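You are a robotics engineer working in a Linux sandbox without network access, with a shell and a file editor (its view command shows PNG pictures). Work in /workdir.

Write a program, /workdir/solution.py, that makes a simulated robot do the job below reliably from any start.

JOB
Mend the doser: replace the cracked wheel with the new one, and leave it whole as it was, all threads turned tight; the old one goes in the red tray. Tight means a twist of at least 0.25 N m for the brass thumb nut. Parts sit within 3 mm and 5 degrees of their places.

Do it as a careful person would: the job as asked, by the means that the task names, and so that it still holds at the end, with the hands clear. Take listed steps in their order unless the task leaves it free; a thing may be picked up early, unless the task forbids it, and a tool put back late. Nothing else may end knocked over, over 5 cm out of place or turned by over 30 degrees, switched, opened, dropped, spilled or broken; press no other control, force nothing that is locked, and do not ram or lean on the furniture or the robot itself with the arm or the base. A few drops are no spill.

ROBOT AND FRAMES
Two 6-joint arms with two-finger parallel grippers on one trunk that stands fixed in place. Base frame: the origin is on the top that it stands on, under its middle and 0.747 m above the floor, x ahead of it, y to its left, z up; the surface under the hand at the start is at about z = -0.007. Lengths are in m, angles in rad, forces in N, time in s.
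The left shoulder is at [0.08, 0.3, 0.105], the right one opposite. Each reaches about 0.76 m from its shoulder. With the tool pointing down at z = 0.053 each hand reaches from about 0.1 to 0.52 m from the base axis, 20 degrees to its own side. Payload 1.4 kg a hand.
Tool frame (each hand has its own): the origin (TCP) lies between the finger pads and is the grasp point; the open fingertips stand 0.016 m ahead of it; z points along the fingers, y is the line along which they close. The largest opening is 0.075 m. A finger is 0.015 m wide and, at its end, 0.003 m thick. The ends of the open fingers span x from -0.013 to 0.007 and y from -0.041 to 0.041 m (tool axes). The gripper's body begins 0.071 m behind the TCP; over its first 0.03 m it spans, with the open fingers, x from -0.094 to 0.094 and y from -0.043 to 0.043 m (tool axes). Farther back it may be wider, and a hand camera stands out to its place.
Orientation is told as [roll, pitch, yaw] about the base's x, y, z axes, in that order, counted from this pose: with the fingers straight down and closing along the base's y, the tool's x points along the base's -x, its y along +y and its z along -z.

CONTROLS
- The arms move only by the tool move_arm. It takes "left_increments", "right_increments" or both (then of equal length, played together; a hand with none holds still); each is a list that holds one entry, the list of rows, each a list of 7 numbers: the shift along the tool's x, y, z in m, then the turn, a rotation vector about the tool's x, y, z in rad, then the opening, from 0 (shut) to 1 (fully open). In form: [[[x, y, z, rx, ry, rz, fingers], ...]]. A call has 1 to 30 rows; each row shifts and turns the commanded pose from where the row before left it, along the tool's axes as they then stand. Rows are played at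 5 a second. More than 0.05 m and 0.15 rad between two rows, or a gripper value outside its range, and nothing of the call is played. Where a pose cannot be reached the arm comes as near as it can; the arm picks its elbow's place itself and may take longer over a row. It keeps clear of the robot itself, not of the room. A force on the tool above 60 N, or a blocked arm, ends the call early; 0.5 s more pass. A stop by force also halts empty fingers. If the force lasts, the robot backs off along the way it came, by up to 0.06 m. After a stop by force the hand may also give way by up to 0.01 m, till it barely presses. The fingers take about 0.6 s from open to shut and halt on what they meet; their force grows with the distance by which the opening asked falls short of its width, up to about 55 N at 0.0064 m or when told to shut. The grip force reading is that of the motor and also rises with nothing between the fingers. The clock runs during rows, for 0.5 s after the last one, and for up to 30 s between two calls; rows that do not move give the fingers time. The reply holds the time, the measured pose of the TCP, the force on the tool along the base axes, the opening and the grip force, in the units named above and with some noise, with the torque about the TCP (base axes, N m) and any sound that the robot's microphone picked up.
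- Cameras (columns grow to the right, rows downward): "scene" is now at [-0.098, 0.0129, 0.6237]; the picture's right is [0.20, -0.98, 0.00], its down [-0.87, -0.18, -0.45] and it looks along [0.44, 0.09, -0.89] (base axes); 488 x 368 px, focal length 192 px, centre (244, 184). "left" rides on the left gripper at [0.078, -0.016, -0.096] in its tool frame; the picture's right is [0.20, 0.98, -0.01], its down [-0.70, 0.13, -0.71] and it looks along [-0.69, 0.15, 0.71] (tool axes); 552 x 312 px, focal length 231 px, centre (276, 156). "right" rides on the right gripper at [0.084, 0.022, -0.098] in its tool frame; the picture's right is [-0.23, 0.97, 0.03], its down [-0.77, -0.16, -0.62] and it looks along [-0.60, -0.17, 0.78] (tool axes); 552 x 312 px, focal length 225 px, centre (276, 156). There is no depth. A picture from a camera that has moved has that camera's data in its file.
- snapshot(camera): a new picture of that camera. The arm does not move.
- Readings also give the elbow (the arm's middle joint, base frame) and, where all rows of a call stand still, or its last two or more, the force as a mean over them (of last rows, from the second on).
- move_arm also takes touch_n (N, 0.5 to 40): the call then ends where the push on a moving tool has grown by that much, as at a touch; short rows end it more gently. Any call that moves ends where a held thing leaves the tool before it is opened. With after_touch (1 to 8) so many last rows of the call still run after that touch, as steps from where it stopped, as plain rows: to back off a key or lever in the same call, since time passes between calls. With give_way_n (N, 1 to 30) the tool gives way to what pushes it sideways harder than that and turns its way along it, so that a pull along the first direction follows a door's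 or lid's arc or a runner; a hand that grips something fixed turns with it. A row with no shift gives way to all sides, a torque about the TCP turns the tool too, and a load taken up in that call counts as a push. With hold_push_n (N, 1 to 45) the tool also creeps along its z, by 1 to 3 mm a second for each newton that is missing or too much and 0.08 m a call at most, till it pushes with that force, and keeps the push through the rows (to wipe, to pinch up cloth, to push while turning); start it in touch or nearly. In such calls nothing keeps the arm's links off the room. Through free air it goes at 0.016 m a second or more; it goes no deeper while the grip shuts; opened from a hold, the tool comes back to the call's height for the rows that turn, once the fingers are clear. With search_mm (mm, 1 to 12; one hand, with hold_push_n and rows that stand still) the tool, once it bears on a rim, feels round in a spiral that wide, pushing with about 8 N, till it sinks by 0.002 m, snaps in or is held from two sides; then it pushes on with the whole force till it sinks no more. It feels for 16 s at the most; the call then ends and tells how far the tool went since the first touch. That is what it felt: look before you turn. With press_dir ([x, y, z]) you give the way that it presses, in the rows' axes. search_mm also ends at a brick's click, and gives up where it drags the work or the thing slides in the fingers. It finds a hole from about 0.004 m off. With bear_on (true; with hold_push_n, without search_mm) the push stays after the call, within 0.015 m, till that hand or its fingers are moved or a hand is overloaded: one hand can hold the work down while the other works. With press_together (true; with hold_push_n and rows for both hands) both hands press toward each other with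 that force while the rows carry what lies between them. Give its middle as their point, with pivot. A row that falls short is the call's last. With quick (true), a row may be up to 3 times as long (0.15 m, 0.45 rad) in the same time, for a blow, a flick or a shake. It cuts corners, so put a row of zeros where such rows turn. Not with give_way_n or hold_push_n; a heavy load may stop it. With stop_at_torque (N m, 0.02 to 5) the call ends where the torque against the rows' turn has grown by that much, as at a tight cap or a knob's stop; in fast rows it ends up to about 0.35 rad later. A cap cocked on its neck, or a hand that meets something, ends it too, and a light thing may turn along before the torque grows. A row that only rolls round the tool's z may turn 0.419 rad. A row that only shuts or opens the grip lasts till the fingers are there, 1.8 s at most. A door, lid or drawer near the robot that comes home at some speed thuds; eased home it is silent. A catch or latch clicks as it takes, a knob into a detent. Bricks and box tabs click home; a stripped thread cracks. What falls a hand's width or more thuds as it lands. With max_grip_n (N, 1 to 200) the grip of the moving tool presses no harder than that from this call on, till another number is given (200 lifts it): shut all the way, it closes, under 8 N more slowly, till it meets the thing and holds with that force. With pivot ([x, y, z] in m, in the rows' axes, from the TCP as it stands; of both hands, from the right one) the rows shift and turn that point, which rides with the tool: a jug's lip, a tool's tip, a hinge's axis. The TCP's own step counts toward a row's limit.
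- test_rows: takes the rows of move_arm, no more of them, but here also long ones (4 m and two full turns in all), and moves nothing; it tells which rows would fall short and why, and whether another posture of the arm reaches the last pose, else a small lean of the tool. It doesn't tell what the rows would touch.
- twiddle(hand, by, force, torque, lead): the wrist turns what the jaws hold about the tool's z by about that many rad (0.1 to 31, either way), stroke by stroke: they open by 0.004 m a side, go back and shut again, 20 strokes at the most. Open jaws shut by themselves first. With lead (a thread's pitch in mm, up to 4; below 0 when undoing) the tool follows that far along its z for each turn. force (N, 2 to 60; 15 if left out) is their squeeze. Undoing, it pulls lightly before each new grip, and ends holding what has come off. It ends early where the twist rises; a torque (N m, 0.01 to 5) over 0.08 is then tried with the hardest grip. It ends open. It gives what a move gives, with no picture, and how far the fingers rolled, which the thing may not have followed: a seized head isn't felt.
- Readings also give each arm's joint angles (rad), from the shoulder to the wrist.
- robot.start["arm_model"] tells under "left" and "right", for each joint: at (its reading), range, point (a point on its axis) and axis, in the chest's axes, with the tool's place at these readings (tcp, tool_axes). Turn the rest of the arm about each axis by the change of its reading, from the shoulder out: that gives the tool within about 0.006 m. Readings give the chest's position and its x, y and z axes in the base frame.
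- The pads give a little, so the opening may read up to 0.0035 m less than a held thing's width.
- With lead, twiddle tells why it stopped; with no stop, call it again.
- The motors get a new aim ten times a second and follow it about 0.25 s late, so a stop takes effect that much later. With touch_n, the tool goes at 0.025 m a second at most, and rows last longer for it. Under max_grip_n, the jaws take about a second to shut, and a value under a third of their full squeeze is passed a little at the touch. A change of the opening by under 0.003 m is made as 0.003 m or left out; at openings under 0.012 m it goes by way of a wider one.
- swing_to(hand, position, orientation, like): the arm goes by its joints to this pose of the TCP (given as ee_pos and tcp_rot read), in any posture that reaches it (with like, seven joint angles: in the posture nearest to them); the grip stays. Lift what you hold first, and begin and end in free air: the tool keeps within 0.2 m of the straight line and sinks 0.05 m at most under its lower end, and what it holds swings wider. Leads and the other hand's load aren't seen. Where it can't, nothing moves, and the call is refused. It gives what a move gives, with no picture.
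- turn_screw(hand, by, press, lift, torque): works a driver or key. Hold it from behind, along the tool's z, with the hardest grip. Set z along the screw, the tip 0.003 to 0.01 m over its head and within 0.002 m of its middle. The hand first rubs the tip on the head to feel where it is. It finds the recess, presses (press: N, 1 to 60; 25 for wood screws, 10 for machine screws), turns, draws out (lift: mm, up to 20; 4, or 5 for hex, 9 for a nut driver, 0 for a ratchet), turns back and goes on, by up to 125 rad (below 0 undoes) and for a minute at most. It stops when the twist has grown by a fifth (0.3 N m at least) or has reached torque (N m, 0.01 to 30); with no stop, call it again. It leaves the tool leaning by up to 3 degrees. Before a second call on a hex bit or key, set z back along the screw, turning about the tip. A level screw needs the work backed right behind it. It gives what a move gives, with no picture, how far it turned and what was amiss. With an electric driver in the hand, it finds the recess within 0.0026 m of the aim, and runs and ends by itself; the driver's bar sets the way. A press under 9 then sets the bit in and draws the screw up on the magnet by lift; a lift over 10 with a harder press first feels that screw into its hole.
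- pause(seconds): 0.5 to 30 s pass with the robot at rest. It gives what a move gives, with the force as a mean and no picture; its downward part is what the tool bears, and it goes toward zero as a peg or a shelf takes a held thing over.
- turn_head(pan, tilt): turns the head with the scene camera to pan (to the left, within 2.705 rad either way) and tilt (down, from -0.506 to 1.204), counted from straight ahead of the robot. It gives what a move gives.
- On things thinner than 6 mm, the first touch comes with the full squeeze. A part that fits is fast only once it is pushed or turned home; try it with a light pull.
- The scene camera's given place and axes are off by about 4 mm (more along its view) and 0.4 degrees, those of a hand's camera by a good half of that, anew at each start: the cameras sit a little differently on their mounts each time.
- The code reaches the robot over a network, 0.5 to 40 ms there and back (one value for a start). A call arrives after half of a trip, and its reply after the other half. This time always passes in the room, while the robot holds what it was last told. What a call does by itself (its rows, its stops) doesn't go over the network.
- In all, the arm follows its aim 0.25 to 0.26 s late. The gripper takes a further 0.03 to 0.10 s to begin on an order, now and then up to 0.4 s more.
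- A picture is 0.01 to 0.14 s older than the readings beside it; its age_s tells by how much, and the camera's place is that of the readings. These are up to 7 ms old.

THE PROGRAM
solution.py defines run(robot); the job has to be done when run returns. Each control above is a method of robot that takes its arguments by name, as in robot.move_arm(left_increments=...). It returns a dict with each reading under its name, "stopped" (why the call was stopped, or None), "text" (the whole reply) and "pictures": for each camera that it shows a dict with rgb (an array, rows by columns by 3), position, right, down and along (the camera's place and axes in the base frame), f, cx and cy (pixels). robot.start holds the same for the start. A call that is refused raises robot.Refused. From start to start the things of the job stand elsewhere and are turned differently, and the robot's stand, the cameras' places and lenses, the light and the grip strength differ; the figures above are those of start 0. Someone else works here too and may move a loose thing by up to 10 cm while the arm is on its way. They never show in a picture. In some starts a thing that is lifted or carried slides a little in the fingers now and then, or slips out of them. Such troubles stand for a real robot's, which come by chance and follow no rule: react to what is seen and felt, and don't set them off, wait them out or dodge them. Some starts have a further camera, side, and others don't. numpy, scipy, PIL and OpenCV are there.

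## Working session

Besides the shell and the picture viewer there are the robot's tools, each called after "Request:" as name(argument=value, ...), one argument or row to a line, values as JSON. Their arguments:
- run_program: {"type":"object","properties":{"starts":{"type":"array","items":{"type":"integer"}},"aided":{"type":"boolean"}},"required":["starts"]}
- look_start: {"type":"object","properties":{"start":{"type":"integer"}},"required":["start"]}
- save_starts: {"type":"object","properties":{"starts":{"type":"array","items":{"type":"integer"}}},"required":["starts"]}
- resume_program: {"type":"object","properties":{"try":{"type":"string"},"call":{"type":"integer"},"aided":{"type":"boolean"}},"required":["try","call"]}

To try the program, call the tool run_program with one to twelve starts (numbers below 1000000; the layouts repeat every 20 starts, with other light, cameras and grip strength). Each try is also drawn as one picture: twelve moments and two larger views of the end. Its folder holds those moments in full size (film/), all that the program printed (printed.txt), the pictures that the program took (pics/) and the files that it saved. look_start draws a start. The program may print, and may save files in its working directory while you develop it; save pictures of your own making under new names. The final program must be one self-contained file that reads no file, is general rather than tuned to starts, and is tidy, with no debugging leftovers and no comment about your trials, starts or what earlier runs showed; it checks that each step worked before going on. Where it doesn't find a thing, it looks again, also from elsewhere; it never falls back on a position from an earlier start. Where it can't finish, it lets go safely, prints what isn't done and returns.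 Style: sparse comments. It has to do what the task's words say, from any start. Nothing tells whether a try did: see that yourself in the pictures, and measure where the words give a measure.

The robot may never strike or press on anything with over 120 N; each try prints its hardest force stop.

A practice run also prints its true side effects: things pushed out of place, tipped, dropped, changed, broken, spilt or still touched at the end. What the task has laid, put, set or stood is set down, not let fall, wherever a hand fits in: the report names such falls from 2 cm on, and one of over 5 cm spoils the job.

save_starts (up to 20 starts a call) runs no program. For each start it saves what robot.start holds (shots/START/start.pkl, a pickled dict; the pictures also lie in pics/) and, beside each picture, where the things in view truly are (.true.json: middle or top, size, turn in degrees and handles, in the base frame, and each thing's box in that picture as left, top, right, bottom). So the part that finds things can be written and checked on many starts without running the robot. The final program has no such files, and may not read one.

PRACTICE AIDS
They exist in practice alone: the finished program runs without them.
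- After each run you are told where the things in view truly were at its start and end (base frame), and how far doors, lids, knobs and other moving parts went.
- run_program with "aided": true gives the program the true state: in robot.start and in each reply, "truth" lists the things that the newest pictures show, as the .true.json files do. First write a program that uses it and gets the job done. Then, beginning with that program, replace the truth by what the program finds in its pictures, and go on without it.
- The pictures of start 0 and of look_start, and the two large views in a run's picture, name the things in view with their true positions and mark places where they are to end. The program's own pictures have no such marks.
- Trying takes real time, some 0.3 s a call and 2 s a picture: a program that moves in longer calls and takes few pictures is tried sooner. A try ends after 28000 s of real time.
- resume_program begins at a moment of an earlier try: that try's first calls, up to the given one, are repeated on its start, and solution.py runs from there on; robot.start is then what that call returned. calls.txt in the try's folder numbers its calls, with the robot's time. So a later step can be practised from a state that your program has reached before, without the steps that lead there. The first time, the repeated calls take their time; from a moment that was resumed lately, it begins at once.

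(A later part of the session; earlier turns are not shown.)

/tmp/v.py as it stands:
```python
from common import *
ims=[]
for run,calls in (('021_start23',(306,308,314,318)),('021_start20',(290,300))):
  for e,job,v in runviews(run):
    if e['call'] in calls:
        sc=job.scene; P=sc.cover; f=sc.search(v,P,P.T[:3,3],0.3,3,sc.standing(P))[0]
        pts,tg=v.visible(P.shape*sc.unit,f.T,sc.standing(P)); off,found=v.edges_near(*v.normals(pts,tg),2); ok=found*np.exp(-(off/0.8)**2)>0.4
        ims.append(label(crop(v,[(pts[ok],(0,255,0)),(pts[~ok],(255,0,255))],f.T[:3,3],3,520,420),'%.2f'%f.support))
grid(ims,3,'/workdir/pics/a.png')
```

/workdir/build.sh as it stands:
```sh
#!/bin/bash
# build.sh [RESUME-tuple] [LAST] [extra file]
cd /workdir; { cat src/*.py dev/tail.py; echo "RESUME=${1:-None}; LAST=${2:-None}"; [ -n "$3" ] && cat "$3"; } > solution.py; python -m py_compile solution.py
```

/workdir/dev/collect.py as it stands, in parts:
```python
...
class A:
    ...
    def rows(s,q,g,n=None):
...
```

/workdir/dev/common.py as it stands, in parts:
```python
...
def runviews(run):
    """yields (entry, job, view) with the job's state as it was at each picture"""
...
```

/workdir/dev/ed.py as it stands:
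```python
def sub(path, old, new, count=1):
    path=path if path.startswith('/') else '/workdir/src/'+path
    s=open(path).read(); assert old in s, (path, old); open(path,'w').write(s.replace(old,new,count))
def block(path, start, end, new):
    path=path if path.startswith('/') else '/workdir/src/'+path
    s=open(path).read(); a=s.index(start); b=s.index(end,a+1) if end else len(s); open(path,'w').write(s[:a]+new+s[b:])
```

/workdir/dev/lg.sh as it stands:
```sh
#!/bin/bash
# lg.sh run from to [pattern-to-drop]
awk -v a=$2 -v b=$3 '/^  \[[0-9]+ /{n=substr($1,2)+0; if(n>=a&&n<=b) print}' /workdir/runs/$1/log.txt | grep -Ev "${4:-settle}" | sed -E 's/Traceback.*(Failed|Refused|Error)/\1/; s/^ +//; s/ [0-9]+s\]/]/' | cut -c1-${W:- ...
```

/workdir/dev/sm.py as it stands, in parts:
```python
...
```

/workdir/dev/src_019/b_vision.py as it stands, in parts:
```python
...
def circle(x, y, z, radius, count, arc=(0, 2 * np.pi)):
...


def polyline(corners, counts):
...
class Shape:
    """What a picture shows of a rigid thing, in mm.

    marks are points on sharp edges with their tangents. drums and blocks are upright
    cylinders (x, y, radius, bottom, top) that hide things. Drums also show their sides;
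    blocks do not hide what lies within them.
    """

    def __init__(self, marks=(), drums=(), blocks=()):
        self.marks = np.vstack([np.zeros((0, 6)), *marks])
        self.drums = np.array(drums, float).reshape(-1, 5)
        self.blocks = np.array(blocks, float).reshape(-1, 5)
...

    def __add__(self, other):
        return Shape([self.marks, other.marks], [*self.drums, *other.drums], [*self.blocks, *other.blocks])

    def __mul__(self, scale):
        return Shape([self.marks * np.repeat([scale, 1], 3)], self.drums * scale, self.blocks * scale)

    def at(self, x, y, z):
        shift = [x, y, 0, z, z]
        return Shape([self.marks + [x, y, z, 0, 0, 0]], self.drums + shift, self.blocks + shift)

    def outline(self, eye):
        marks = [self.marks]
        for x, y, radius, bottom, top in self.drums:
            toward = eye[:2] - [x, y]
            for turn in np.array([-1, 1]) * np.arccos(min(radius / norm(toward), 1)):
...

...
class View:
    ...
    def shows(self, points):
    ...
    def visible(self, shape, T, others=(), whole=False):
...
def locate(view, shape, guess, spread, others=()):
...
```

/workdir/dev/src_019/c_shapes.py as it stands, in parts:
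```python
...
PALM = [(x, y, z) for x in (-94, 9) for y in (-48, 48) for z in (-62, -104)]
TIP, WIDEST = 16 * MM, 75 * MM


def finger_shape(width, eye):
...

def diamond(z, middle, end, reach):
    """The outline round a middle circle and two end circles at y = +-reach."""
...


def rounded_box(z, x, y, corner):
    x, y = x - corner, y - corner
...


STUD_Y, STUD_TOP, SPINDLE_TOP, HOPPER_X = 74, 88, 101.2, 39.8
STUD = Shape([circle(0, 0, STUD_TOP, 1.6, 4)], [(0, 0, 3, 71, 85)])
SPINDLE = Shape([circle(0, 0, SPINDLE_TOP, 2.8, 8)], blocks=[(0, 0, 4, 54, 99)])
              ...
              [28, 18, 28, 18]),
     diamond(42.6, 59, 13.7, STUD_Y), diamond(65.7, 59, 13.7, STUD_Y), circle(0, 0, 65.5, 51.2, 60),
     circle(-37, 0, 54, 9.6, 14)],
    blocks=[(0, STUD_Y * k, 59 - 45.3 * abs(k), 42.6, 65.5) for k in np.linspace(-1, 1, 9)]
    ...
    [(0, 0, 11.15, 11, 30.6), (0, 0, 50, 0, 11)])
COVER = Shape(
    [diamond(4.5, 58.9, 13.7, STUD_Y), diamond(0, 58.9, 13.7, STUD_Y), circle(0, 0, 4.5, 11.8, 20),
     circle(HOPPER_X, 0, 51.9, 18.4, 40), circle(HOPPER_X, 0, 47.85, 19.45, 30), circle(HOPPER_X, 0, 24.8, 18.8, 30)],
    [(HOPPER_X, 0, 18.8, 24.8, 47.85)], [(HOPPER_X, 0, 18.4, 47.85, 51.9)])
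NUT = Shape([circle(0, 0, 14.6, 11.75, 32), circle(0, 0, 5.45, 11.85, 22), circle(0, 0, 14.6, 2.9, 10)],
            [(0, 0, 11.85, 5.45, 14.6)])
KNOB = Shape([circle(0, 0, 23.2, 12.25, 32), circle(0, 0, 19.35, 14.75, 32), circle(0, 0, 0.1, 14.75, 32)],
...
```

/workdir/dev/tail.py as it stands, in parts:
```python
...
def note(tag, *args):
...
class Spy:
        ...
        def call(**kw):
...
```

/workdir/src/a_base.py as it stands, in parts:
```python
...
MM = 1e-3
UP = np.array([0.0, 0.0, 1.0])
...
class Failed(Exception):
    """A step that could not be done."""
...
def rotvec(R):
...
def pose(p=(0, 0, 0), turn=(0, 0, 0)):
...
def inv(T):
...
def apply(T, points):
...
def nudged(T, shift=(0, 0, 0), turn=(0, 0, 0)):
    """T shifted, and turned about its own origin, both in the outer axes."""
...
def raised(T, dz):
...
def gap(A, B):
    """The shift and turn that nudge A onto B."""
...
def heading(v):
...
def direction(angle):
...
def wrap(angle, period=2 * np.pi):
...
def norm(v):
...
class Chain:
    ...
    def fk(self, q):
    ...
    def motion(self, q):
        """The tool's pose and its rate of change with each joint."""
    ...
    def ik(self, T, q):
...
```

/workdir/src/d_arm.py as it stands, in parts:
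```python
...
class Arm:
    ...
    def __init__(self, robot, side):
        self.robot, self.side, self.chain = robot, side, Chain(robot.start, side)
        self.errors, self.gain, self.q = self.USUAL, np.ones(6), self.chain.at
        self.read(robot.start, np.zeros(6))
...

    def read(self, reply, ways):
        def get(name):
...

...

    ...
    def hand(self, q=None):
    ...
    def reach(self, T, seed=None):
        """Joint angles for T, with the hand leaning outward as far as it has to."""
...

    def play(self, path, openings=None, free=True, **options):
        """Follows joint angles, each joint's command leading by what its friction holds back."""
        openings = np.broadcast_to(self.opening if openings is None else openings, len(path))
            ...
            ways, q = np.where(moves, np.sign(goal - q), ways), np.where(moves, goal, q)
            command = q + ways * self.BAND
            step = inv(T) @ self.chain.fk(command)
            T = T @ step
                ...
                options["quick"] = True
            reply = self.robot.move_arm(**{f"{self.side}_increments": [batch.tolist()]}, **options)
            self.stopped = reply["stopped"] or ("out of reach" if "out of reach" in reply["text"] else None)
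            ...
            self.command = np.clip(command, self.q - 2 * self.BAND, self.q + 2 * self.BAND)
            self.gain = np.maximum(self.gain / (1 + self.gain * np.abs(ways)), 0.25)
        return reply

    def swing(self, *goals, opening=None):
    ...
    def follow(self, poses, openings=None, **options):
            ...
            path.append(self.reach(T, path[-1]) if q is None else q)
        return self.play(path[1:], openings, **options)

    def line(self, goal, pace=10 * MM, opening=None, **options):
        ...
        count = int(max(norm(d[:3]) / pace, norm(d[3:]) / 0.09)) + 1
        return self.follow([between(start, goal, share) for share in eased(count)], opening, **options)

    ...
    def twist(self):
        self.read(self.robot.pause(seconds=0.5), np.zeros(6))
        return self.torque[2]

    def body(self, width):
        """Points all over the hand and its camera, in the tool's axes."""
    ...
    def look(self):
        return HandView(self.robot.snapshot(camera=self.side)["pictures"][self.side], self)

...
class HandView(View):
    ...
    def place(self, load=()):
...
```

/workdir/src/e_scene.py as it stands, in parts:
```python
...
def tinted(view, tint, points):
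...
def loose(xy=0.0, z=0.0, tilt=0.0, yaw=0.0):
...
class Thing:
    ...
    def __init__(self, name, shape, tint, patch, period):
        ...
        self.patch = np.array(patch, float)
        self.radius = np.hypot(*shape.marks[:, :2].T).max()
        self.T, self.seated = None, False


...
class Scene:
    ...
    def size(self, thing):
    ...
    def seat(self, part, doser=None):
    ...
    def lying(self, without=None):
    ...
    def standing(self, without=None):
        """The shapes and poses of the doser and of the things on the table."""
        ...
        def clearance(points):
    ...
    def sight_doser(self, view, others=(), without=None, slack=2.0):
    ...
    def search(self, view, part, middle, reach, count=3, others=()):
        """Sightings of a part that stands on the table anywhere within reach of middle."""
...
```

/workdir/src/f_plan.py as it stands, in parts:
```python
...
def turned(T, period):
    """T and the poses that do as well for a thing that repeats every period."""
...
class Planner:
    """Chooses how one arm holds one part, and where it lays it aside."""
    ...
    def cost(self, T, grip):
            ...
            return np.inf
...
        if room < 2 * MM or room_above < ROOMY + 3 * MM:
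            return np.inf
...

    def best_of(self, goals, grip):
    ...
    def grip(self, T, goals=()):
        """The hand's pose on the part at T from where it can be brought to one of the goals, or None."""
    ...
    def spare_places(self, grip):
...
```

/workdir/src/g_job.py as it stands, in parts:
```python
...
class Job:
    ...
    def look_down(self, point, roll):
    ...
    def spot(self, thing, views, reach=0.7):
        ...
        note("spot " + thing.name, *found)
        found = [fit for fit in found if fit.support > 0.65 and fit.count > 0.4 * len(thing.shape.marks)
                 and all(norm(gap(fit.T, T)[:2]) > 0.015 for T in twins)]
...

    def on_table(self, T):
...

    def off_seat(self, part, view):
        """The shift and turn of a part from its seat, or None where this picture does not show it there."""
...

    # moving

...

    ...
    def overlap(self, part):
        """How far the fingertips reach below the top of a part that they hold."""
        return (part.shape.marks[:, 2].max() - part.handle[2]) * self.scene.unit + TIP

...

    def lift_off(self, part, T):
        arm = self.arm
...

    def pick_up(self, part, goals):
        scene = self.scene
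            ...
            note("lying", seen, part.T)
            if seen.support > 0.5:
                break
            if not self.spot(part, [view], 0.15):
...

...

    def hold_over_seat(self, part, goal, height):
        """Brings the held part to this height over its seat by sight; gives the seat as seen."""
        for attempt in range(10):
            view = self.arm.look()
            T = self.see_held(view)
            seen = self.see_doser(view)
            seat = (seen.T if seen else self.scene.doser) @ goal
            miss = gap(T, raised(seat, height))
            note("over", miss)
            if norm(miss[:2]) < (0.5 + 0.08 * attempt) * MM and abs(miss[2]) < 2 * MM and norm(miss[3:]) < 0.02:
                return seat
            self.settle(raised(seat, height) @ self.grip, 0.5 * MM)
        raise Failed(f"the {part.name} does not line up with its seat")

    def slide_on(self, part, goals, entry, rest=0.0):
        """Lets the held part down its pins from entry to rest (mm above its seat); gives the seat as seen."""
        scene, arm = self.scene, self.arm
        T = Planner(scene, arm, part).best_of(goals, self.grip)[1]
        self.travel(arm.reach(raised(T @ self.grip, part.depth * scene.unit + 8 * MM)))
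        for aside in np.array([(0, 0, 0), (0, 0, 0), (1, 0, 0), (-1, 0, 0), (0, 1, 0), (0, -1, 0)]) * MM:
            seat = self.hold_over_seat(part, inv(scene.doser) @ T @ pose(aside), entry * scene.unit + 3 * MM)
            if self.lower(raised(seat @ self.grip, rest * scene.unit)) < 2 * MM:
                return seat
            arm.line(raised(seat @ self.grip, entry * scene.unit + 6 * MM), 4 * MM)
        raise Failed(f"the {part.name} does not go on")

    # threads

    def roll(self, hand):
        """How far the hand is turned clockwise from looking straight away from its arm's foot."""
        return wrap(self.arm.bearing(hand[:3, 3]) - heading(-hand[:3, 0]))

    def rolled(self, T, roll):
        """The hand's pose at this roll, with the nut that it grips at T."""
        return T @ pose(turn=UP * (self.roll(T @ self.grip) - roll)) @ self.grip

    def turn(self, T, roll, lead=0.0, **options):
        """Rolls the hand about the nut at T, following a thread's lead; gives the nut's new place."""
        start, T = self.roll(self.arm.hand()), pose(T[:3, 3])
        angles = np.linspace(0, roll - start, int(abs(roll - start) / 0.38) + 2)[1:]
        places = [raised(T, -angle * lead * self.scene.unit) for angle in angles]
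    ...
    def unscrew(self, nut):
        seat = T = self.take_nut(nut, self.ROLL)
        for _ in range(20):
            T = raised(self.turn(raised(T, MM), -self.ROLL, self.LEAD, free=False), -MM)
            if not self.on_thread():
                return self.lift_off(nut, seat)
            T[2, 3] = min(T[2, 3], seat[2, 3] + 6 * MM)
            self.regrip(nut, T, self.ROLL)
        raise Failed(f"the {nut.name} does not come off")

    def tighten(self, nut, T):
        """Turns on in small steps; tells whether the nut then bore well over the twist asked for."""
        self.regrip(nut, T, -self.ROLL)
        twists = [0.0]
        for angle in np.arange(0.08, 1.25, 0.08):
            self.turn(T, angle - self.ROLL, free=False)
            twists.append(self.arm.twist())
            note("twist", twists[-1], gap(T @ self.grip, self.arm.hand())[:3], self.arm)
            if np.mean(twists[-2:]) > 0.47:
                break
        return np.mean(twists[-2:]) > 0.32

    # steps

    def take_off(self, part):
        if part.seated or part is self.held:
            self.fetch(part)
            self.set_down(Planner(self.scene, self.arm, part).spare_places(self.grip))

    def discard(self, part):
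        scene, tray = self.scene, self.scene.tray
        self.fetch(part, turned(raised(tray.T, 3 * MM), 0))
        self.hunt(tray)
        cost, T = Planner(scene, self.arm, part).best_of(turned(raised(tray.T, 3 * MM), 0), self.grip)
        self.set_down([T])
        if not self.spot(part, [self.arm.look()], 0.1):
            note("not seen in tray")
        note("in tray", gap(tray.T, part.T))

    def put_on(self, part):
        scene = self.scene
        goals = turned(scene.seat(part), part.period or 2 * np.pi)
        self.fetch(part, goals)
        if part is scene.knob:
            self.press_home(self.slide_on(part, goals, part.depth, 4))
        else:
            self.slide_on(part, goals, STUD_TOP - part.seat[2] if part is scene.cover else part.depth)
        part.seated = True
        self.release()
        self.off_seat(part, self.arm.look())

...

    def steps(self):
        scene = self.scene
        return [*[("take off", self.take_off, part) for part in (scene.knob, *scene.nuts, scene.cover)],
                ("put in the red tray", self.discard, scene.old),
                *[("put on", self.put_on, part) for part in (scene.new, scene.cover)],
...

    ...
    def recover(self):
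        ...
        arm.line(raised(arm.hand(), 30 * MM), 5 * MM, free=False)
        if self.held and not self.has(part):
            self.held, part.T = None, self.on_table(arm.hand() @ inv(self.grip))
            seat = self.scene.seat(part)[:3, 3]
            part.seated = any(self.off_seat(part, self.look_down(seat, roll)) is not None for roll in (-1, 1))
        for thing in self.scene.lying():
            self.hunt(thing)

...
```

View /workdir/pics/a.png

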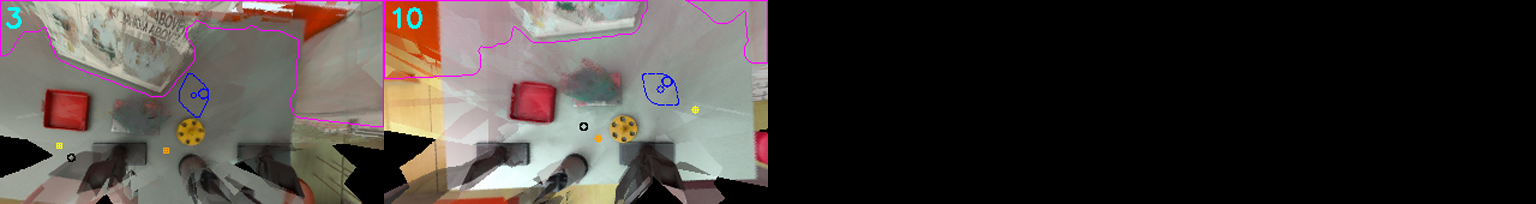

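```bash
cd /workdir/dev && export OMP_NUM_THREADS=1 OPENBLAS_NUM_THREADS=1 && cp /tmp/v.py v.py && python -W ignore v.py; ./lg.sh 021_start25 0 999 | grep -E "twist|turned" | tail -36 | cut -c1-90 | head -22
```

```text
[434] turned [ 0.4 -0.9 -0.1] 1.5 F[7.5 3. 4.4] T[-16. 50. 8.] w23.3
[440] turned [0.1 0.3 0.3] 0.9 F[4.7 2.1 3.5] T[-25. 13. 12.] w23.1
[447] turned [ 0.3 0.8 -0.1] 0.3 F[-0.1 -0.1 -0.5] T[-12. -40. 9.] w23.1
[452] turned [ 0.4 -1.1 -0.3] 0.0 F[ 0.1 -0.3 0.5] T[ -9. -17. 10.] w22.9
[458] turned [ 0.4 0.7 -0.6] 0.0 F[-1.8 1.4 -1.6] T[-25. 11. -19.] w22.9
[465] twist 260.0 [-0.1 0. 0. ] F[-2.6 -0.7 0. ] T[ 2. -27. 26.] w22.7
[467] twist 350.0 [-0.1 0.4 0. ] F[-2.7 -1.5 0.1] T[ 9. 27. 35.] w22.9
[469] twist 410.0 [-0.1 0.7 -0.2] F[-3.6 -0.4 0.1] T[ 8. 27. 41.] w22.9
[471] twist 460.0 [-0. 1. -0.1] F[-3.9 0.6 0.6] T[10. 24. 46.] w22.9
[473] twist 480.0 [ 0.3 1.1 -0.3] F[-3.1 -0.9 0.4] T[ 5. 16. 48.] w23.1
[475] twist 380.0 [ 0.3 0.5 -0.7] F[-2.7 0.2 0.7] T[ 5. 19. 38.] w23.3
[477] twist 350.0 [ 0.4 0.6 -0.5] F[-3.8 -0.7 0. ] T[ 8. 20. 35.] w23.3
[479] twist 250.0 [ 0.4 0. -0.4] F[-2.9 0.5 0.3] T[11. 9. 25.] w23.1
[481] twist 200.0 [ 0.9 0.4 -0.3] F[-3.1 -0.8 0.7] T[ 1. 18. 20.] w22.9
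[483] twist 340.0 [ 1.2 1. -0.2] F[-4. -1. 0.6] T[ 8. 6. 34.] w22.7
[485] twist 440.0 [ 1.1 0.8 -0.4] F[-3.9 1.1 -0.7] T[ 2. 9. 44.] w22.9
[487] twist 500.0 [ 1.3 0.7 -0.3] F[-3.5 -0.1 -0.2] T[ 4. 20. 50.] w23.1
[489] twist 410.0 [ 1.4 0.2 -0.5] F[-3.7 0.5 -0.8] T[ 4. 17. 41.] w23.1
[491] twist 360.0 [ 1.3 -0.1 -0.5] F[-2.7 0.5 0. ] T[15. 36. 36.] w23.3
[493] twist 280.0 [ 0.9 -0.7 -0.6] F[-2.2 -0.2 0.4] T[13. 12. 28.] w23.1
[501] turned [-0.2 1.8 -0.4] 0.0 F[1.5 3.5 1.5] T[-19. -9. -42.] w22.9
[507] twist 140.0 [-0.3 0.3 0. ] F[-3.3 -0.9 -0.4] T[-9. -5. 14.] w23.1
```

View /workdir/pics/a.png

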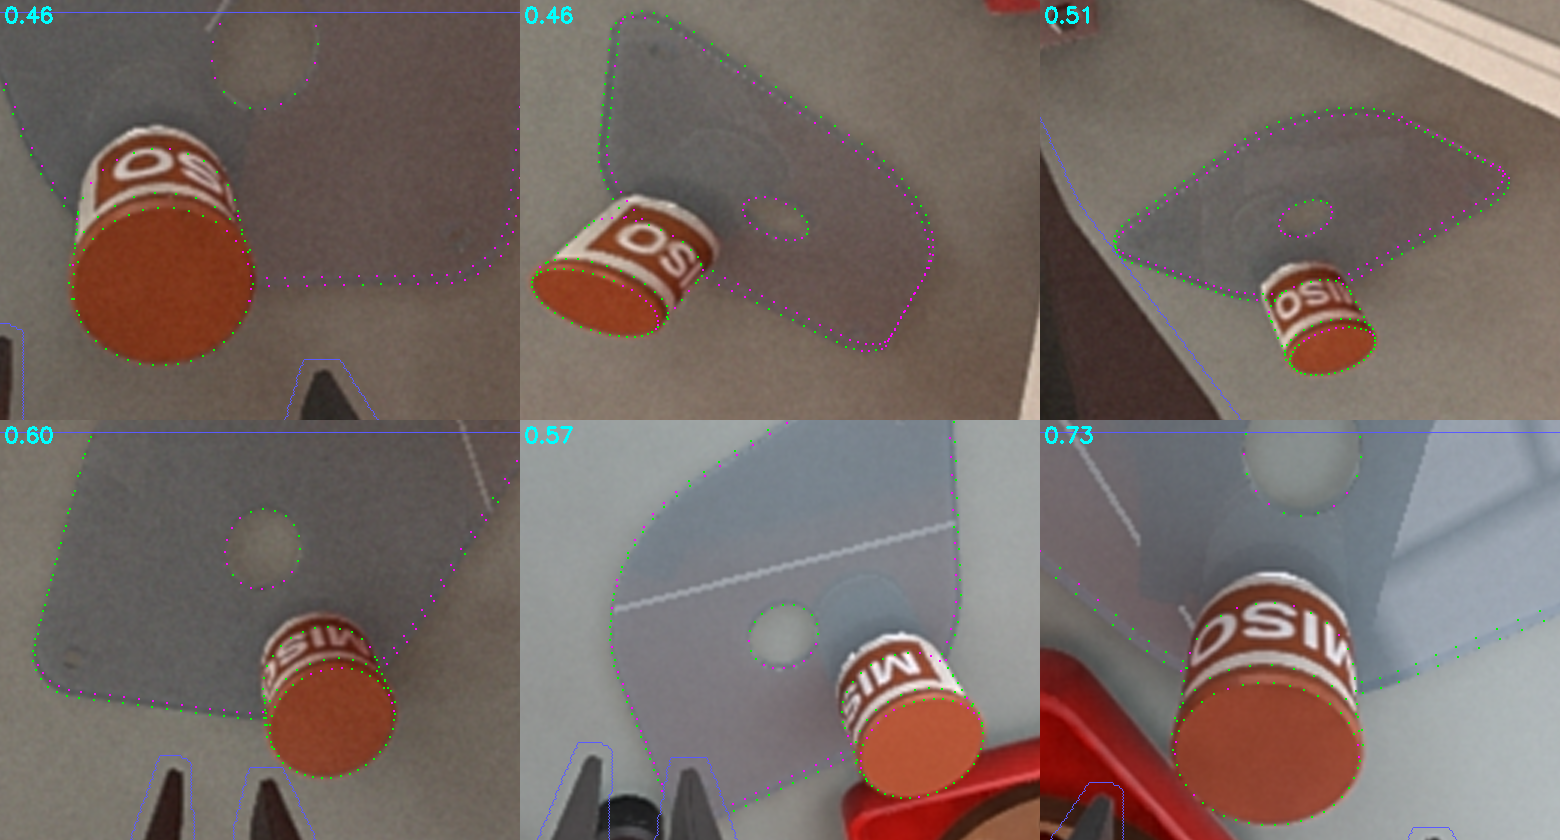

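```bash
cd /workdir && grep "=== step 9" runs/021_start20/log.txt; cat > dev/x3.py <<'E'
def experiment(job):
    sc,a,P=job.scene,job.arm,job.scene.knob; goals=[sc.seat(P)]; job.fetch(P,goals); seat=job.slide_on(P,goals,P.depth,4); log=[]; rng=np.random.default_rng(0)
    q0=a.q.copy(); J=a.chain.motion(q0)[1]; kp=np.array([80,80,80,10,10,10.])
    for F in [5,10,10,10,10,10,10,15,20,25,30,35,40,45]:
        w=np.array([0,0,-F,0,0,0.])+(F==10)*rng.normal(size=6)*[5,5,0,.3,.3,0.05]
        cmd=q0+J.T@w/kp; T=a.chain.fk(a.command); rows=[]
        for s in (.33,.66,1):
            D=inv(T)@a.chain.fk(a.command+(cmd-a.command)*s); T=T@D; rows.append([*map(float,D[:3,3]),*map(float,rotvec(D[:3,:3])),0.0])
        r=a.robot.move_arm(**{a.side+'_increments':[rows]}); a.command=cmd; a.twist()
        m=a.chain.ik(a.told,a.q); log.append((cmd,m,a.force,a.torque,J)); note('push',F,gap(seat@job.grip,a.hand()),a)
        if r['stopped']: break
    pickle.dump(log,open('log.pkl','wb'))
E
./build.sh "('021_start20',9)" None dev/x3.py
```

```text
  [508 689s] === step 9 put_on knob
```

Request:
resume_program(
  try="021_start20",
  call=508,
  aided=true,
)

```text
start 20: the program ran to its end; ended at 737 s after 46 calls; force stops 0; side effects: doser cover is still touched; doser knob is still touched; picture: runs/022_start20/film.png
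truly, at the start (base frame, m): red tray top [0.477, 0.322, -0.003], turned -132.0 degrees; red tray middle [0.477, 0.322, 0.006], turned -132.0 degrees; leaflet middle [0.599, -0.124, 0.13], turned -137.0 degrees
truly, at the end (base frame, m): new wheel middle [0.304, 0.076, 0.065], turned 46.0 degrees; doser cover middle [0.304, 0.075, 0.088], turned -134.0 degrees; brass thumb nut middle [0.357, 0.131, 0.074], turned -75.0 degrees; brass thumb nut middle [0.25, 0.021, 0.074], turned -112.0 degrees; black doser knob middle [0.303, 0.076, 0.094], turned -146.0 degrees; cracked wheel middle [0.478, 0.323, 0.013], turned -81.0 degrees; red tray top [0.477, 0.322, -0.003], turned -132.0 degrees; red tray middle [0.477, 0.322, 0.006], turned -132.0 degrees; leaflet middle [0.599, -0.124, 0.13], turned -137.0 degrees
CRASH: SystemError('experiment over')
calls 46 pics 5 clock 737.4 real 63
```

```bash
cd /workdir && dev/lg.sh 022_start20 14 99 'settle|held|doser'; python - <<'E'
import pickle,numpy as np
np.set_printoptions(precision=2,suppress=True,linewidth=200)
L=pickle.load(open('runs/022_start20/log.pkl','rb'))
d=np.array([c-m for c,m,*_ in L]); t=np.array([-J.T@np.r_[F,T] for c,m,F,T,J in L])
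for j in range(6):
    p=np.polyfit(d[:,j],t[:,j],1); print(j,p,'res',np.std(np.polyval(p,d[:,j])-t[:,j]).round(3),'range',np.ptp(d[:,j]).round(3))
print(L[0][4][2])
E
```

```text
[16] over [-0.1 0.2 0.6 -0.9 2.1 0.8]
[17] lower [ 0.7 -0.3 3.4 -0.5 -2.1 0.5] F[ 2.4 -2.1 1.3] T[8. 4. 2.] w29.2
[18] lower [ 0.8 -0.4 -4.1 -3.3 -3.7 0.4] F[ 3.1 -2.6 1.7] T[ 8. 5. -4.] w29.2
[20] push 5 [ 1. -0.6 -1.3 -2.6 -3. 0.4] F[ 3. -2.9 7.3] T[5. 3. 1.] w29.2
[22] push 10 [ 3.2 0.5 -2.1 2.9 -11.9 0.1] F[-6.8 -3. 6.8] T[13. 21. 2.] w29.2
[24] push 10 [-3. -1. -1.9 -1. 7.6 -5.8] F[9.6 1.2 9.6] T[-3. -3. 3.] w29.2
[26] push 10 [ 1. 2.2 -2.1 13.8 -10.4 -2.8] F[-3. -4.7 8.7] T[-13. 17. -5.] w29.2
[28] push 10 [ 2.8 -0.1 -2.1 -0.3 -13.8 -0.3] F[-1.6 -3.2 10. ] T[25. 15. 4.] w29.2
[30] push 10 [-1.5 -0.5 -2.1 0.6 1.9 -0.8] F[2.7 0.9 7.9] T[13. 8. -4.] w29.2
[32] push 10 [-0.6 -0.2 -2. 3.3 -3. 0.4] F[ 1.7 -1.4 7.5] T[ 7. 15. -8.] w29.2
[34] push 15 [ 0.5 -0.8 -2.6 0.6 -5.9 0. ] F[-0.3 -0.2 12.5] T[11. 21. 5.] w29.2
[36] push 20 [ 0.8 -1. -3.2 0.6 -5.9 0. ] F[-1.2 -1. 17. ] T[8. 6. 2.] w29.2
[38] push 25 [ 0.6 -0.8 -4.4 1.3 -5.2 -0.2] F[ 2.6 -2.2 23.1] T[19. 21. 2.] w29.2
[40] push 30 [ 0.1 -0.1 -5.5 4.7 -2.8 -0.1] F[-1. -0.2 25. ] T[6. 7. 3.] w29.2
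[42] push 35 [-0. 0.1 -8.6 10.8 3.8 -0.1] F[-0.5 -1.5 29.3] T[3. 4. 0.] w29.2
[44] push 40 [ 0.1 0.3 -9.9 12.8 4.7 -1.4] F[-1.2 0.2 32.5] T[14. 5. 0.] w29.2
[45] TEXT ['heard: snap']
[46] push 45 [ 0.4 0.2 -11.4 14.2 6.2 -4.4] F[-1.3 1.3 35.7] T[ 3. -1. -2.] w29.2
[46] EXC Error: experiment over
0 [80.4  -0.04] res 0.215 range 0.058
1 [70.08  0.05] res 0.421 range 0.139
2 [70.74  0.66] res 0.68 range 0.092
3 [ 8.88 -0.08] res 0.424 range 0.255
4 [9.46 0.11] res 0.096 range 0.254
5 [ 9.36 -0.03] res 0.023 range 0.067
[-0.   -0.31 -0.22  0.03 -0.01  0.  ]
```

```bash
cd /workdir/dev && python - <<'E'
from ed import *
p='b_vision.py'
sub(p,'''    marks are points on sharp edges with their tangents. drums and blocks are upright
    cylinders (x, y, radius, bottom, top) that hide things. Drums also show their sides;
    blocks do not hide what lies within them.
    """

    def __init__(self, marks=(), drums=(), blocks=()):
        self.marks = np.vstack([np.zeros((0, 6)), *marks])
''','''    marks are points on sharp edges with their tangents; rims are marks that show only from
    their left. drums and blocks are upright cylinders (x, y, radius, bottom, top) that hide
    things. Drums also show their sides; blocks do not hide what lies within them.
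    """

    def __init__(self, marks=(), drums=(), blocks=(), rims=()):
        self.marks = np.vstack([*marks, *rims])
        self.rim = np.arange(len(self.marks)) >= sum(map(len, marks))
''')
block(p,'    def __add__','        for x, y, radius, bottom, top in self.drums','''    def __add__(self, other):
        return Shape([shape.marks[~shape.rim] for shape in (self, other)], [*self.drums, *other.drums],
                     [*self.blocks, *other.blocks], [shape.marks[shape.rim] for shape in (self, other)])

    def __mul__(self, scale):
        return self.at(0, 0, 0, scale)

    def at(self, x, y, z, scale=1.0):
        marks, shift = self.marks * np.repeat([scale, 1], 3) + [x, y, z, 0, 0, 0], [x, y, 0, z, z]
        return Shape([marks[~self.rim]], self.drums * scale + shift, self.blocks * scale + shift, [marks[self.rim]])

    def outline(self, eye):
        marks = [self.marks[~self.rim | (np.cross(self.marks[:, 3:], eye - self.marks[:, :3])[:, 2] > 0)]]
''')
p='c_shapes.py'
block(p,'def diamond','def rounded_box','''def diamond(z, density=1):
    """The outline of the housing and its cover, counter-clockwise."""
    middle, end = 59, 13.7
    a = np.arcsin((middle - end) / STUD_Y)
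    flank = polyline([middle * direction(a) + [0, 0, z], end * direction(a) + [0, STUD_Y, z]], [11 * density])
    half = np.vstack([circle(0, 0, z, middle, 16 * density, (-a, a)), flank, flank * [-1, 1, 1, 1, -1, 1],
                      circle(0, STUD_Y, z, end, 7 * density, (a, np.pi - a))])
    return np.vstack([half, half * [-1, -1, 1, -1, -1, 1]])


''')
sub(p,"STUD_Y, STUD_TOP, SPINDLE_TOP, HOPPER_X = 74, 88, 101.2, 39.8\n","")
sub(p,"TIP, WIDEST = 16 * MM, 75 * MM\n","TIP, WIDEST = 16 * MM, 75 * MM\nSTUD_Y, STUD_TOP, SPINDLE_TOP, HOPPER_X = 74, 88, 101.2, 39.8\n")
sub(p,"""diamond(42.6, 59, 13.7, STUD_Y), diamond(65.7, 59, 13.7, STUD_Y), circle(0, 0, 65.5, 51.2, 60),
     circle""","diamond(42.6), diamond(65.7), circle(0, 0, 65.5, 51.2, 60), circle")
block(p,'COVER = Shape','NUT = Shape','''COVER = Shape(
    [circle(0, 0, 4.5, 11.8, 20), circle(HOPPER_X, 0, 51.9, 18.4, 32), circle(HOPPER_X, 0, 47.85, 19.45, 16),
     circle(HOPPER_X, 0, 24.8, 18.8, 20)],
    [(HOPPER_X, 0, 18.8, 24.8, 47.85)], [(HOPPER_X, 0, 18.4, 47.85, 51.9)],
    [diamond(4.5, 2), diamond(0, 2) * [1, 1, 1, -1, -1, 1]])
''')

p='d_arm.py'
sub(p,"    PLAY = ","    STIFFNESS = np.array([80, 80, 80, 10, 10, 10])\n    PLAY = ")
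sub(p,"self.errors, self.gain, self.q = self.USUAL, np.ones(6), self.chain.at","self.errors, self.gain, self.q, self.heard = self.USUAL, np.ones(6), self.chain.at, \"\"")
sub(p,'''    def read(self, reply, ways):''','''    def call(self, control, **arguments):
        reply = getattr(self.robot, control)(**arguments)
        self.heard += "".join(line for line in reply["text"].splitlines() if line.startswith("heard"))
        return reply

    def read(self, reply, ways):''')
sub(p,'''free=True, **options):
        """Follows joint angles, each joint's command leading by what its friction holds back."""''','''free=True, push=0.0, **options):
        """Follows joint angles. Each command leads by what friction and a downward push hold back."""''')
sub(p,"            command = q + ways * self.BAND\n","""            command = q + ways * self.BAND - push * self.chain.motion(q)[1][2] / self.STIFFNESS
            command = np.clip(command, self.chain.low + 0.01, self.chain.high - 0.01)
""")
sub(p,'self.robot.move_arm(**{','self.call("move_arm", **{')
sub(p,'self.robot.pause(seconds=0.5)','self.call("pause", seconds=0.5)')
sub(p,'HandView(self.robot.snapshot(camera=self.side)','HandView(self.call("snapshot", camera=self.side)')
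sub(p,"np.abs(ways)), 0.25)\n        return reply\n","np.abs(ways)), 0.25)\n")
sub(p,"return self.play(path[1:]","self.play(path[1:]")
sub(p,"return self.follow([between","self.follow([between")

p='e_scene.py'
sub(p,"        self.radius = np.hypot(*shape.marks[:, :2].T).max()\n        self.T, self.seated = None, False\n",
"        self.radius, self.height = np.hypot(*shape.marks[:, :2].T).max(), shape.marks[:, 2].max()\n        self.T, self.seated, self.proof = None, False, 0.42 if shape is COVER else 0.6\n")

p='f_plan.py'
sub(p,"""        room = self.clearance(apply(raised(hand, 10 * MM), self.body))
        room_above = self.clearance(apply(hand, self.body[self.body[:, 2] < -0.06]))
""","""        points = apply(hand, self.body)
        points[:, 2] = np.maximum(points[:, 2], hand[2, 3] - 4 * MM)
        room, room_above = self.clearance(points), self.clearance(points[self.body[:, 2] < -0.06])
""")

p='g_job.py'
sub(p,"fit.support > 0.65 and fit.count > 0.4 * len(thing.shape.marks)","fit.support > thing.proof and fit.count > 0.4 * len(thing.shape.marks)")
sub(p,"            if seen.support > 0.5:\n","            if seen.support > 0.9 * part.proof:\n")
sub(p,"(part.shape.marks[:, 2].max() - part.handle[2])","(part.height - part.handle[2])")
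block(p,'    def off_seat','    # moving','''    def is_seated(self, part, slack=2.5 * MM):
        """Looks, also from elsewhere, whether a part sits in its place."""
        scene, (x, z, radius) = self.scene, part.patch * self.scene.unit
        for roll in (None, -1, 1):
            view = self.look_down(scene.seat(part)[:3, 3], roll) if roll else self.arm.look()
            doser = scene.sight_doser(view)
            seat, spread = scene.seat(part, doser and doser.T), loose(0.4 * MM, slack, 0.02, 0.05 * bool(part.period))
            seen = locate(view, part.shape * scene.unit, seat, spread, scene.standing(part))
            tint = tinted(view, part.tint, apply(seen.T, circle(x, 0, z, 0.45 * radius, 12)[:, :3])).mean()
            miss = gap(seat, seen.T)
            note("off seat", doser, seen, seat, tint / 1000)
            if seen.support > 0.45 and tint > 0.3 and norm(miss[:3]) < slack and norm(miss[3:]) < 0.07:
                return True
        return False

''')
block(p,'    def lift_off','    def pick_up','''    def bear(self, T, rise, push):
        """Moves the hand along the upright through T while it pushes down with this force."""
        self.arm.line(raised(T, self.arm.hand()[2, 3] - T[2, 3] + rise), 4 * MM, free=False, push=push)

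    def lift_off(self, part, T):
        arm, start, pull = self.arm, self.arm.hand(), 0
        clear = (T @ self.grip)[2, 3] + part.depth * self.scene.unit + 4 * MM
        while arm.hand()[2, 3] < clear:
            before = arm.hand()[2, 3]
            self.bear(start, np.clip(clear - before + 3 * MM, 6 * MM, 12 * MM), -pull)
            note("lift", pull, gap(start, arm.hand()), arm)
            pull += 5 * (arm.hand()[2, 3] < before + 3 * MM)
            if pull > 40:
                raise Failed(f"the {part.name} does not come off")
        part.seated = False
        self.see_held(arm.look())

''')
block(p,'    def hold_over_seat','    # threads','''    def hold_over_seat(self, part, goal, height):
        """Brings the held part to this height over its seat by sight; gives the seat as seen."""
        for tolerance in np.linspace(0.7, 1.6, 10) * MM:
            view = self.arm.look()
            T = self.see_held(view)
            seen = self.see_doser(view)
            seat = (seen.T if seen else self.scene.doser) @ goal
            miss = gap(T, raised(seat, height))
            note("over", miss)
            if norm(miss[:2]) < tolerance and abs(miss[2]) < 2.5 * MM and norm(miss[3:]) < 25 * tolerance:
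                return seat
            self.settle(raised(seat, height) @ self.grip, 0.6 * MM)
        raise Failed(f"the {part.name} does not line up with its seat")

    def slide_on(self, part, goals, entry, rest):
        """Lets the held part down its pins from entry to rest (mm over its seat); gives the seat as seen."""
        scene, arm = self.scene, self.arm
        T = Planner(scene, arm, part).best_of(goals, self.grip)[1]
        self.travel(arm.reach(raised(T @ self.grip, part.depth * scene.unit + 8 * MM)))
        for aside in np.array([(0, 0, 0), (0, 0, 0), (1, 0, 0), (-1, 0, 0), (0, 1, 0), (0, -1, 0)]) * MM:
            seat = self.hold_over_seat(part, inv(scene.doser) @ T @ pose(aside), entry * scene.unit + 3.5 * MM)
            if self.lower(seat @ self.grip) < rest * scene.unit:
                part.seated = True
                return seat
            arm.line(raised(seat @ self.grip, entry * scene.unit + 6 * MM), 4 * MM)
        raise Failed(f"the {part.name} does not go on")

    def press_home(self, knob, seat):
        """Presses on the knob with the shut fingertips until it snaps in."""
        arm, hand = self.arm, seat @ self.grip
        hand = nudged(hand, apply(seat, UP * knob.height * self.scene.unit) - apply(hand, (5.5 * MM, 0, TIP)))
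        arm.grip(0.0)
        self.settle(raised(hand, 4 * MM))
        self.lower(raised(hand, -2 * MM))
        for push in range(14, 57, 7):
            self.bear(hand, 0, push)
            note("pushed", push, gap(hand, arm.hand()), arm)
            if "snap" in arm.heard or arm.stopped:
                break
        self.bear(hand, 0, push / 2)
        arm.line(raised(hand, 15 * MM), 4 * MM)
        arm.grip(self.opening(knob))

''')
sub(p,"        for _ in range(20):\n            T = raised(self.turn(raised(T, MM)","        for _ in range(30):\n            T = raised(self.turn(raised(T, MM)")
sub(p,"seat[2, 3] + 6 * MM)\n            self.regrip","seat[2, 3] + 8 * MM)\n            self.regrip")
block(p,'    def tighten','    def steps','''    def tighten(self, nut, T):
        """Turns on in small steps; tells whether the nut has borne well over the twist asked for."""
        self.regrip(nut, T, -self.ROLL)
        last, twists = 0.0, []
        for angle in np.arange(0.08, 1.25, 0.08):
            self.turn(T, angle - self.ROLL, free=False)
            twist = self.arm.twist()
            last, twists = twist, np.r_[twists, (last + twist) / 2]
            note("twist", twist, gap(T @ self.grip, self.arm.hand())[:3], self.arm)
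            if twists[-1] > 0.46:
                break
        return twists.max() > 0.34

    # steps

    def take_off(self, part):
        if part.seated or part is self.held:
            self.fetch(part)
            self.set_down(Planner(self.scene, self.arm, part).spare_places(self.grip))

    def discard(self, part):
        scene, tray = self.scene, self.scene.tray
        if not self.is_in_tray(part):
            self.fetch(part, turned(raised(tray.T, 3 * MM), 0))
            self.hunt(tray)
            self.set_down([Planner(scene, self.arm, part).best_of(turned(raised(tray.T, 3 * MM), 0), self.grip)[1]])
            self.hunt(tray)
            self.hunt(part)
        note("in tray", gap(tray.T, part.T))
        if not self.is_in_tray(part):
            raise Failed(f"the {part.name} is not in the tray")

    def is_in_tray(self, part):
        return part.T is not None and np.abs(apply(inv(self.scene.tray.T), part.T[:3, 3])).max() < 0.04

    def put_on(self, part):
        scene = self.scene
        goals = turned(scene.seat(part), part.period or 2 * np.pi)
        self.fetch(part, goals)
        self.arm.heard = ""
        entry = STUD_TOP - part.seat[2] if part is scene.cover else part.depth
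        seat = self.slide_on(part, goals, entry, 7 if part is scene.knob else 2)
        self.release()
        if part is scene.knob and "snap" not in self.arm.heard:
            self.press_home(part, seat)
        if not self.is_seated(part):
            raise Failed(f"the {part.name} does not sit in its place")

    def screw_on(self, nut):
        if nut.seated:
            seat = self.take_nut(nut, -self.ROLL)
        else:
            self.fetch(nut)
            goal = self.rolled(self.scene.seat(nut), -self.ROLL) @ inv(self.grip)
            seat = self.slide_on(nut, [goal], nut.depth, nut.depth - 6)
        T = raised(seat, gap(seat @ self.grip, self.arm.hand())[2])
        for _ in range(30):
            T = raised(self.turn(raised(T, -2 * MM), self.ROLL, self.LEAD, free=False, stop_at_torque=0.2), 2 * MM)
            T[2, 3] = max(T[2, 3], seat[2, 3])
            note("turned", gap(T @ self.grip, self.arm.hand())[:3], T[2, 3] - seat[2, 3], self.arm)
            if self.arm.stopped and T[2, 3] < seat[2, 3] + 3 * MM and self.tighten(nut, T):
                self.release()
                if self.is_seated(nut):
                    return
                break
            self.regrip(nut, T, -self.ROLL)
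        raise Failed(f"the {nut.name} does not get tight in its place")

''')
block(p,'        if self.held and not self.has(part):','        for thing in self.scene.lying()','''        if self.held and not self.has(part):
            self.held, T = None, self.on_table(arm.hand() @ inv(self.grip))
            part.seated = norm(gap(T, self.scene.seat(part))[:2]) < 0.05 and self.is_seated(part, 10 * MM)
            part.T = None if part.seated else T
''')
sub(p,'("put in the red tray", self.discard','("discard", self.discard')
E
cat > v.py <<'E'
from common import *
# cover supports with the silhouette model: on the table and in the hand
for run in sorted(glob.glob('/workdir/runs/021*')+glob.glob('/workdir/runs/019*')):
    out=[]; n=0
    for e,job,v in runviews(run[14:]):
        sc=job.scene; P=sc.cover
        if job.held is P:
            f=locate(v,P.shape*sc.unit,v.hand@inv(job.grasp),loose(1.5*MM,MM,0.02,0.02)); out.append('h%.2f/%d'%(f.support,f.count))
        elif not P.seated and not job.held and P.T is not None and n<7 and v.shows(apply(P.T,(0.04,0,0.05))) and norm(P.T[:3,3]-v.T[:3,3])<0.45:
            t=[t for t in e['truth'] if t['name']=='doser cover']
            for f in sc.search(v,P,P.T[:3,3],0.3,3,sc.standing(P))[:2]:
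                ok=t and norm(f.T[:2,3]-t[0]['centre'][:2])<0.012 and abs(wrap(heading(f.T[:3,0])-np.radians(t[0]['yaw']+90)))<0.15
                if ok or f.support>0.3: out.append('%s%.2f/%d'%('' if ok else 'X',f.support,f.count))
            n+=1
    print(run[14:],' '.join(out),flush=True)
print(len(COVER.marks))
E
export OMP_NUM_THREADS=1 OPENBLAS_NUM_THREADS=1; python -W ignore v.py
```

```text
019_start0 h0.75/128 h0.82/128 0.74/147 h0.80/127 h0.74/127 h0.77/127
019_start1 h0.79/149 h0.49/152
019_start2 h0.70/151 h0.80/152 0.70/211 X0.38/135 h0.81/152 h0.74/151 h0.71/152 h0.72/152 h0.72/152
019_start3 h0.67/133 h0.42/133
019_start5 h0.82/166 h0.89/167 0.74/219 h0.89/167 h0.80/168 h0.77/168
019_start6 h0.79/152 h0.78/151 0.80/174 h0.78/154 h0.79/153 h0.77/152 h0.76/152
019_start7 h0.78/174 h0.84/174 0.79/226 h0.82/171 h0.75/171 h0.75/171 h0.76/172 h0.74/171
019_start8 h0.83/140 h0.72/141 0.75/173 h0.74/142 h0.82/141 h0.84/141
021_start20 h0.88/139 h0.80/142 0.73/149 X0.33/69 h0.82/141 X0.33/95 X0.39/21 0.73/210 X0.37/178 0.69/144 X0.55/114 X0.45/108 0.72/210 0.81/175 X0.36/175 h0.83/139 h0.86/139 h0.85/139 h0.86/139
021_start21 h0.72/149 h0.80/149 0.70/181 h0.78/149 h0.71/149 h0.71/149
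021_start22 
021_start23 h0.66/129 h0.51/128 0.53/149 0.59/247 X0.54/18 0.66/249 X0.85/8 0.49/165 0.70/181 0.44/164 0.45/213
021_start25 h0.76/165 h0.77/165 0.70/215 h0.85/165 h0.72/165 h0.68/165
021_start26 h0.79/141 h0.88/140 0.66/101 X0.34/137 0.71/219 X0.44/68 h0.70/133 h0.81/134 h0.80/134 h0.86/133
021_start27 h0.77/165 h0.84/163 X0.37/102 X0.32/108 0.77/243 h0.81/166 h0.72/162 h0.73/162 h0.70/162 h0.70/162
021_start30 h0.34/148 h0.36/157 0.77/179 0.81/170 h0.90/145 h0.88/146 h0.90/146 h0.90/146
448
```

```bash
cd /workdir/dev && grep -h "held" ../runs/021_start30/log.txt | sed -n 7,9p | cut -c1-120; python - <<'E'
from ed import *
p='g_job.py'
block(p,'    def spot','    def on_table','''    def spot(self, thing, views, reach=0.6):
        """Looks for a thing on the table in these pictures."""
        scene, shape = self.scene, thing.shape * self.scene.size(thing)
        middle = (scene.doser if thing.T is None else thing.T)[:3, 3]
        twins = [other.T for other in scene.lying(thing) if other.shape is thing.shape]

        def is_credible(fit):
            place = apply(inv(scene.doser), fit.T[:3, 3])
            return (fit.support > thing.proof and fit.count > len(fit.view.visible(shape, fit.T, whole=True)[0]) / 2
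                    and place[0] < 0.3 and norm(place) < 0.6 and all(norm(gap(fit.T, T)[:2]) > 0.015 for T in twins))

        found = [fit for view in views for fit in scene.search(view, thing, middle, reach, 3, scene.standing(thing))]
        note("spot " + thing.name, *found)
        found = list(filter(is_credible, found))
        if found:
            thing.T = self.on_table(max(found, key=lambda fit: fit.score + 20 * (fit.view.arm is self.arm)).T)
        return bool(found)

''')
E
cd ..; ./build.sh
```

```text
  [263 376s] held 0.30/158/4.0 0.67/161/3.2 0.67/161/3.2 [ 2.6 1.5 -11.7 49.2 -73.3 2.5]
  [265 380s] held 0.26/158/4.4 0.70/161/3.2 0.70/161/3.2 [ 2. -0.3 -11.9 -11.7 -86.4 2.1]
  [279 400s] held 0.84/158/0.8 0.84/158/0.3 0.84/158/0.8 [ 1.1 0.3 0.3 0.6 -3.5 -2.8]
```

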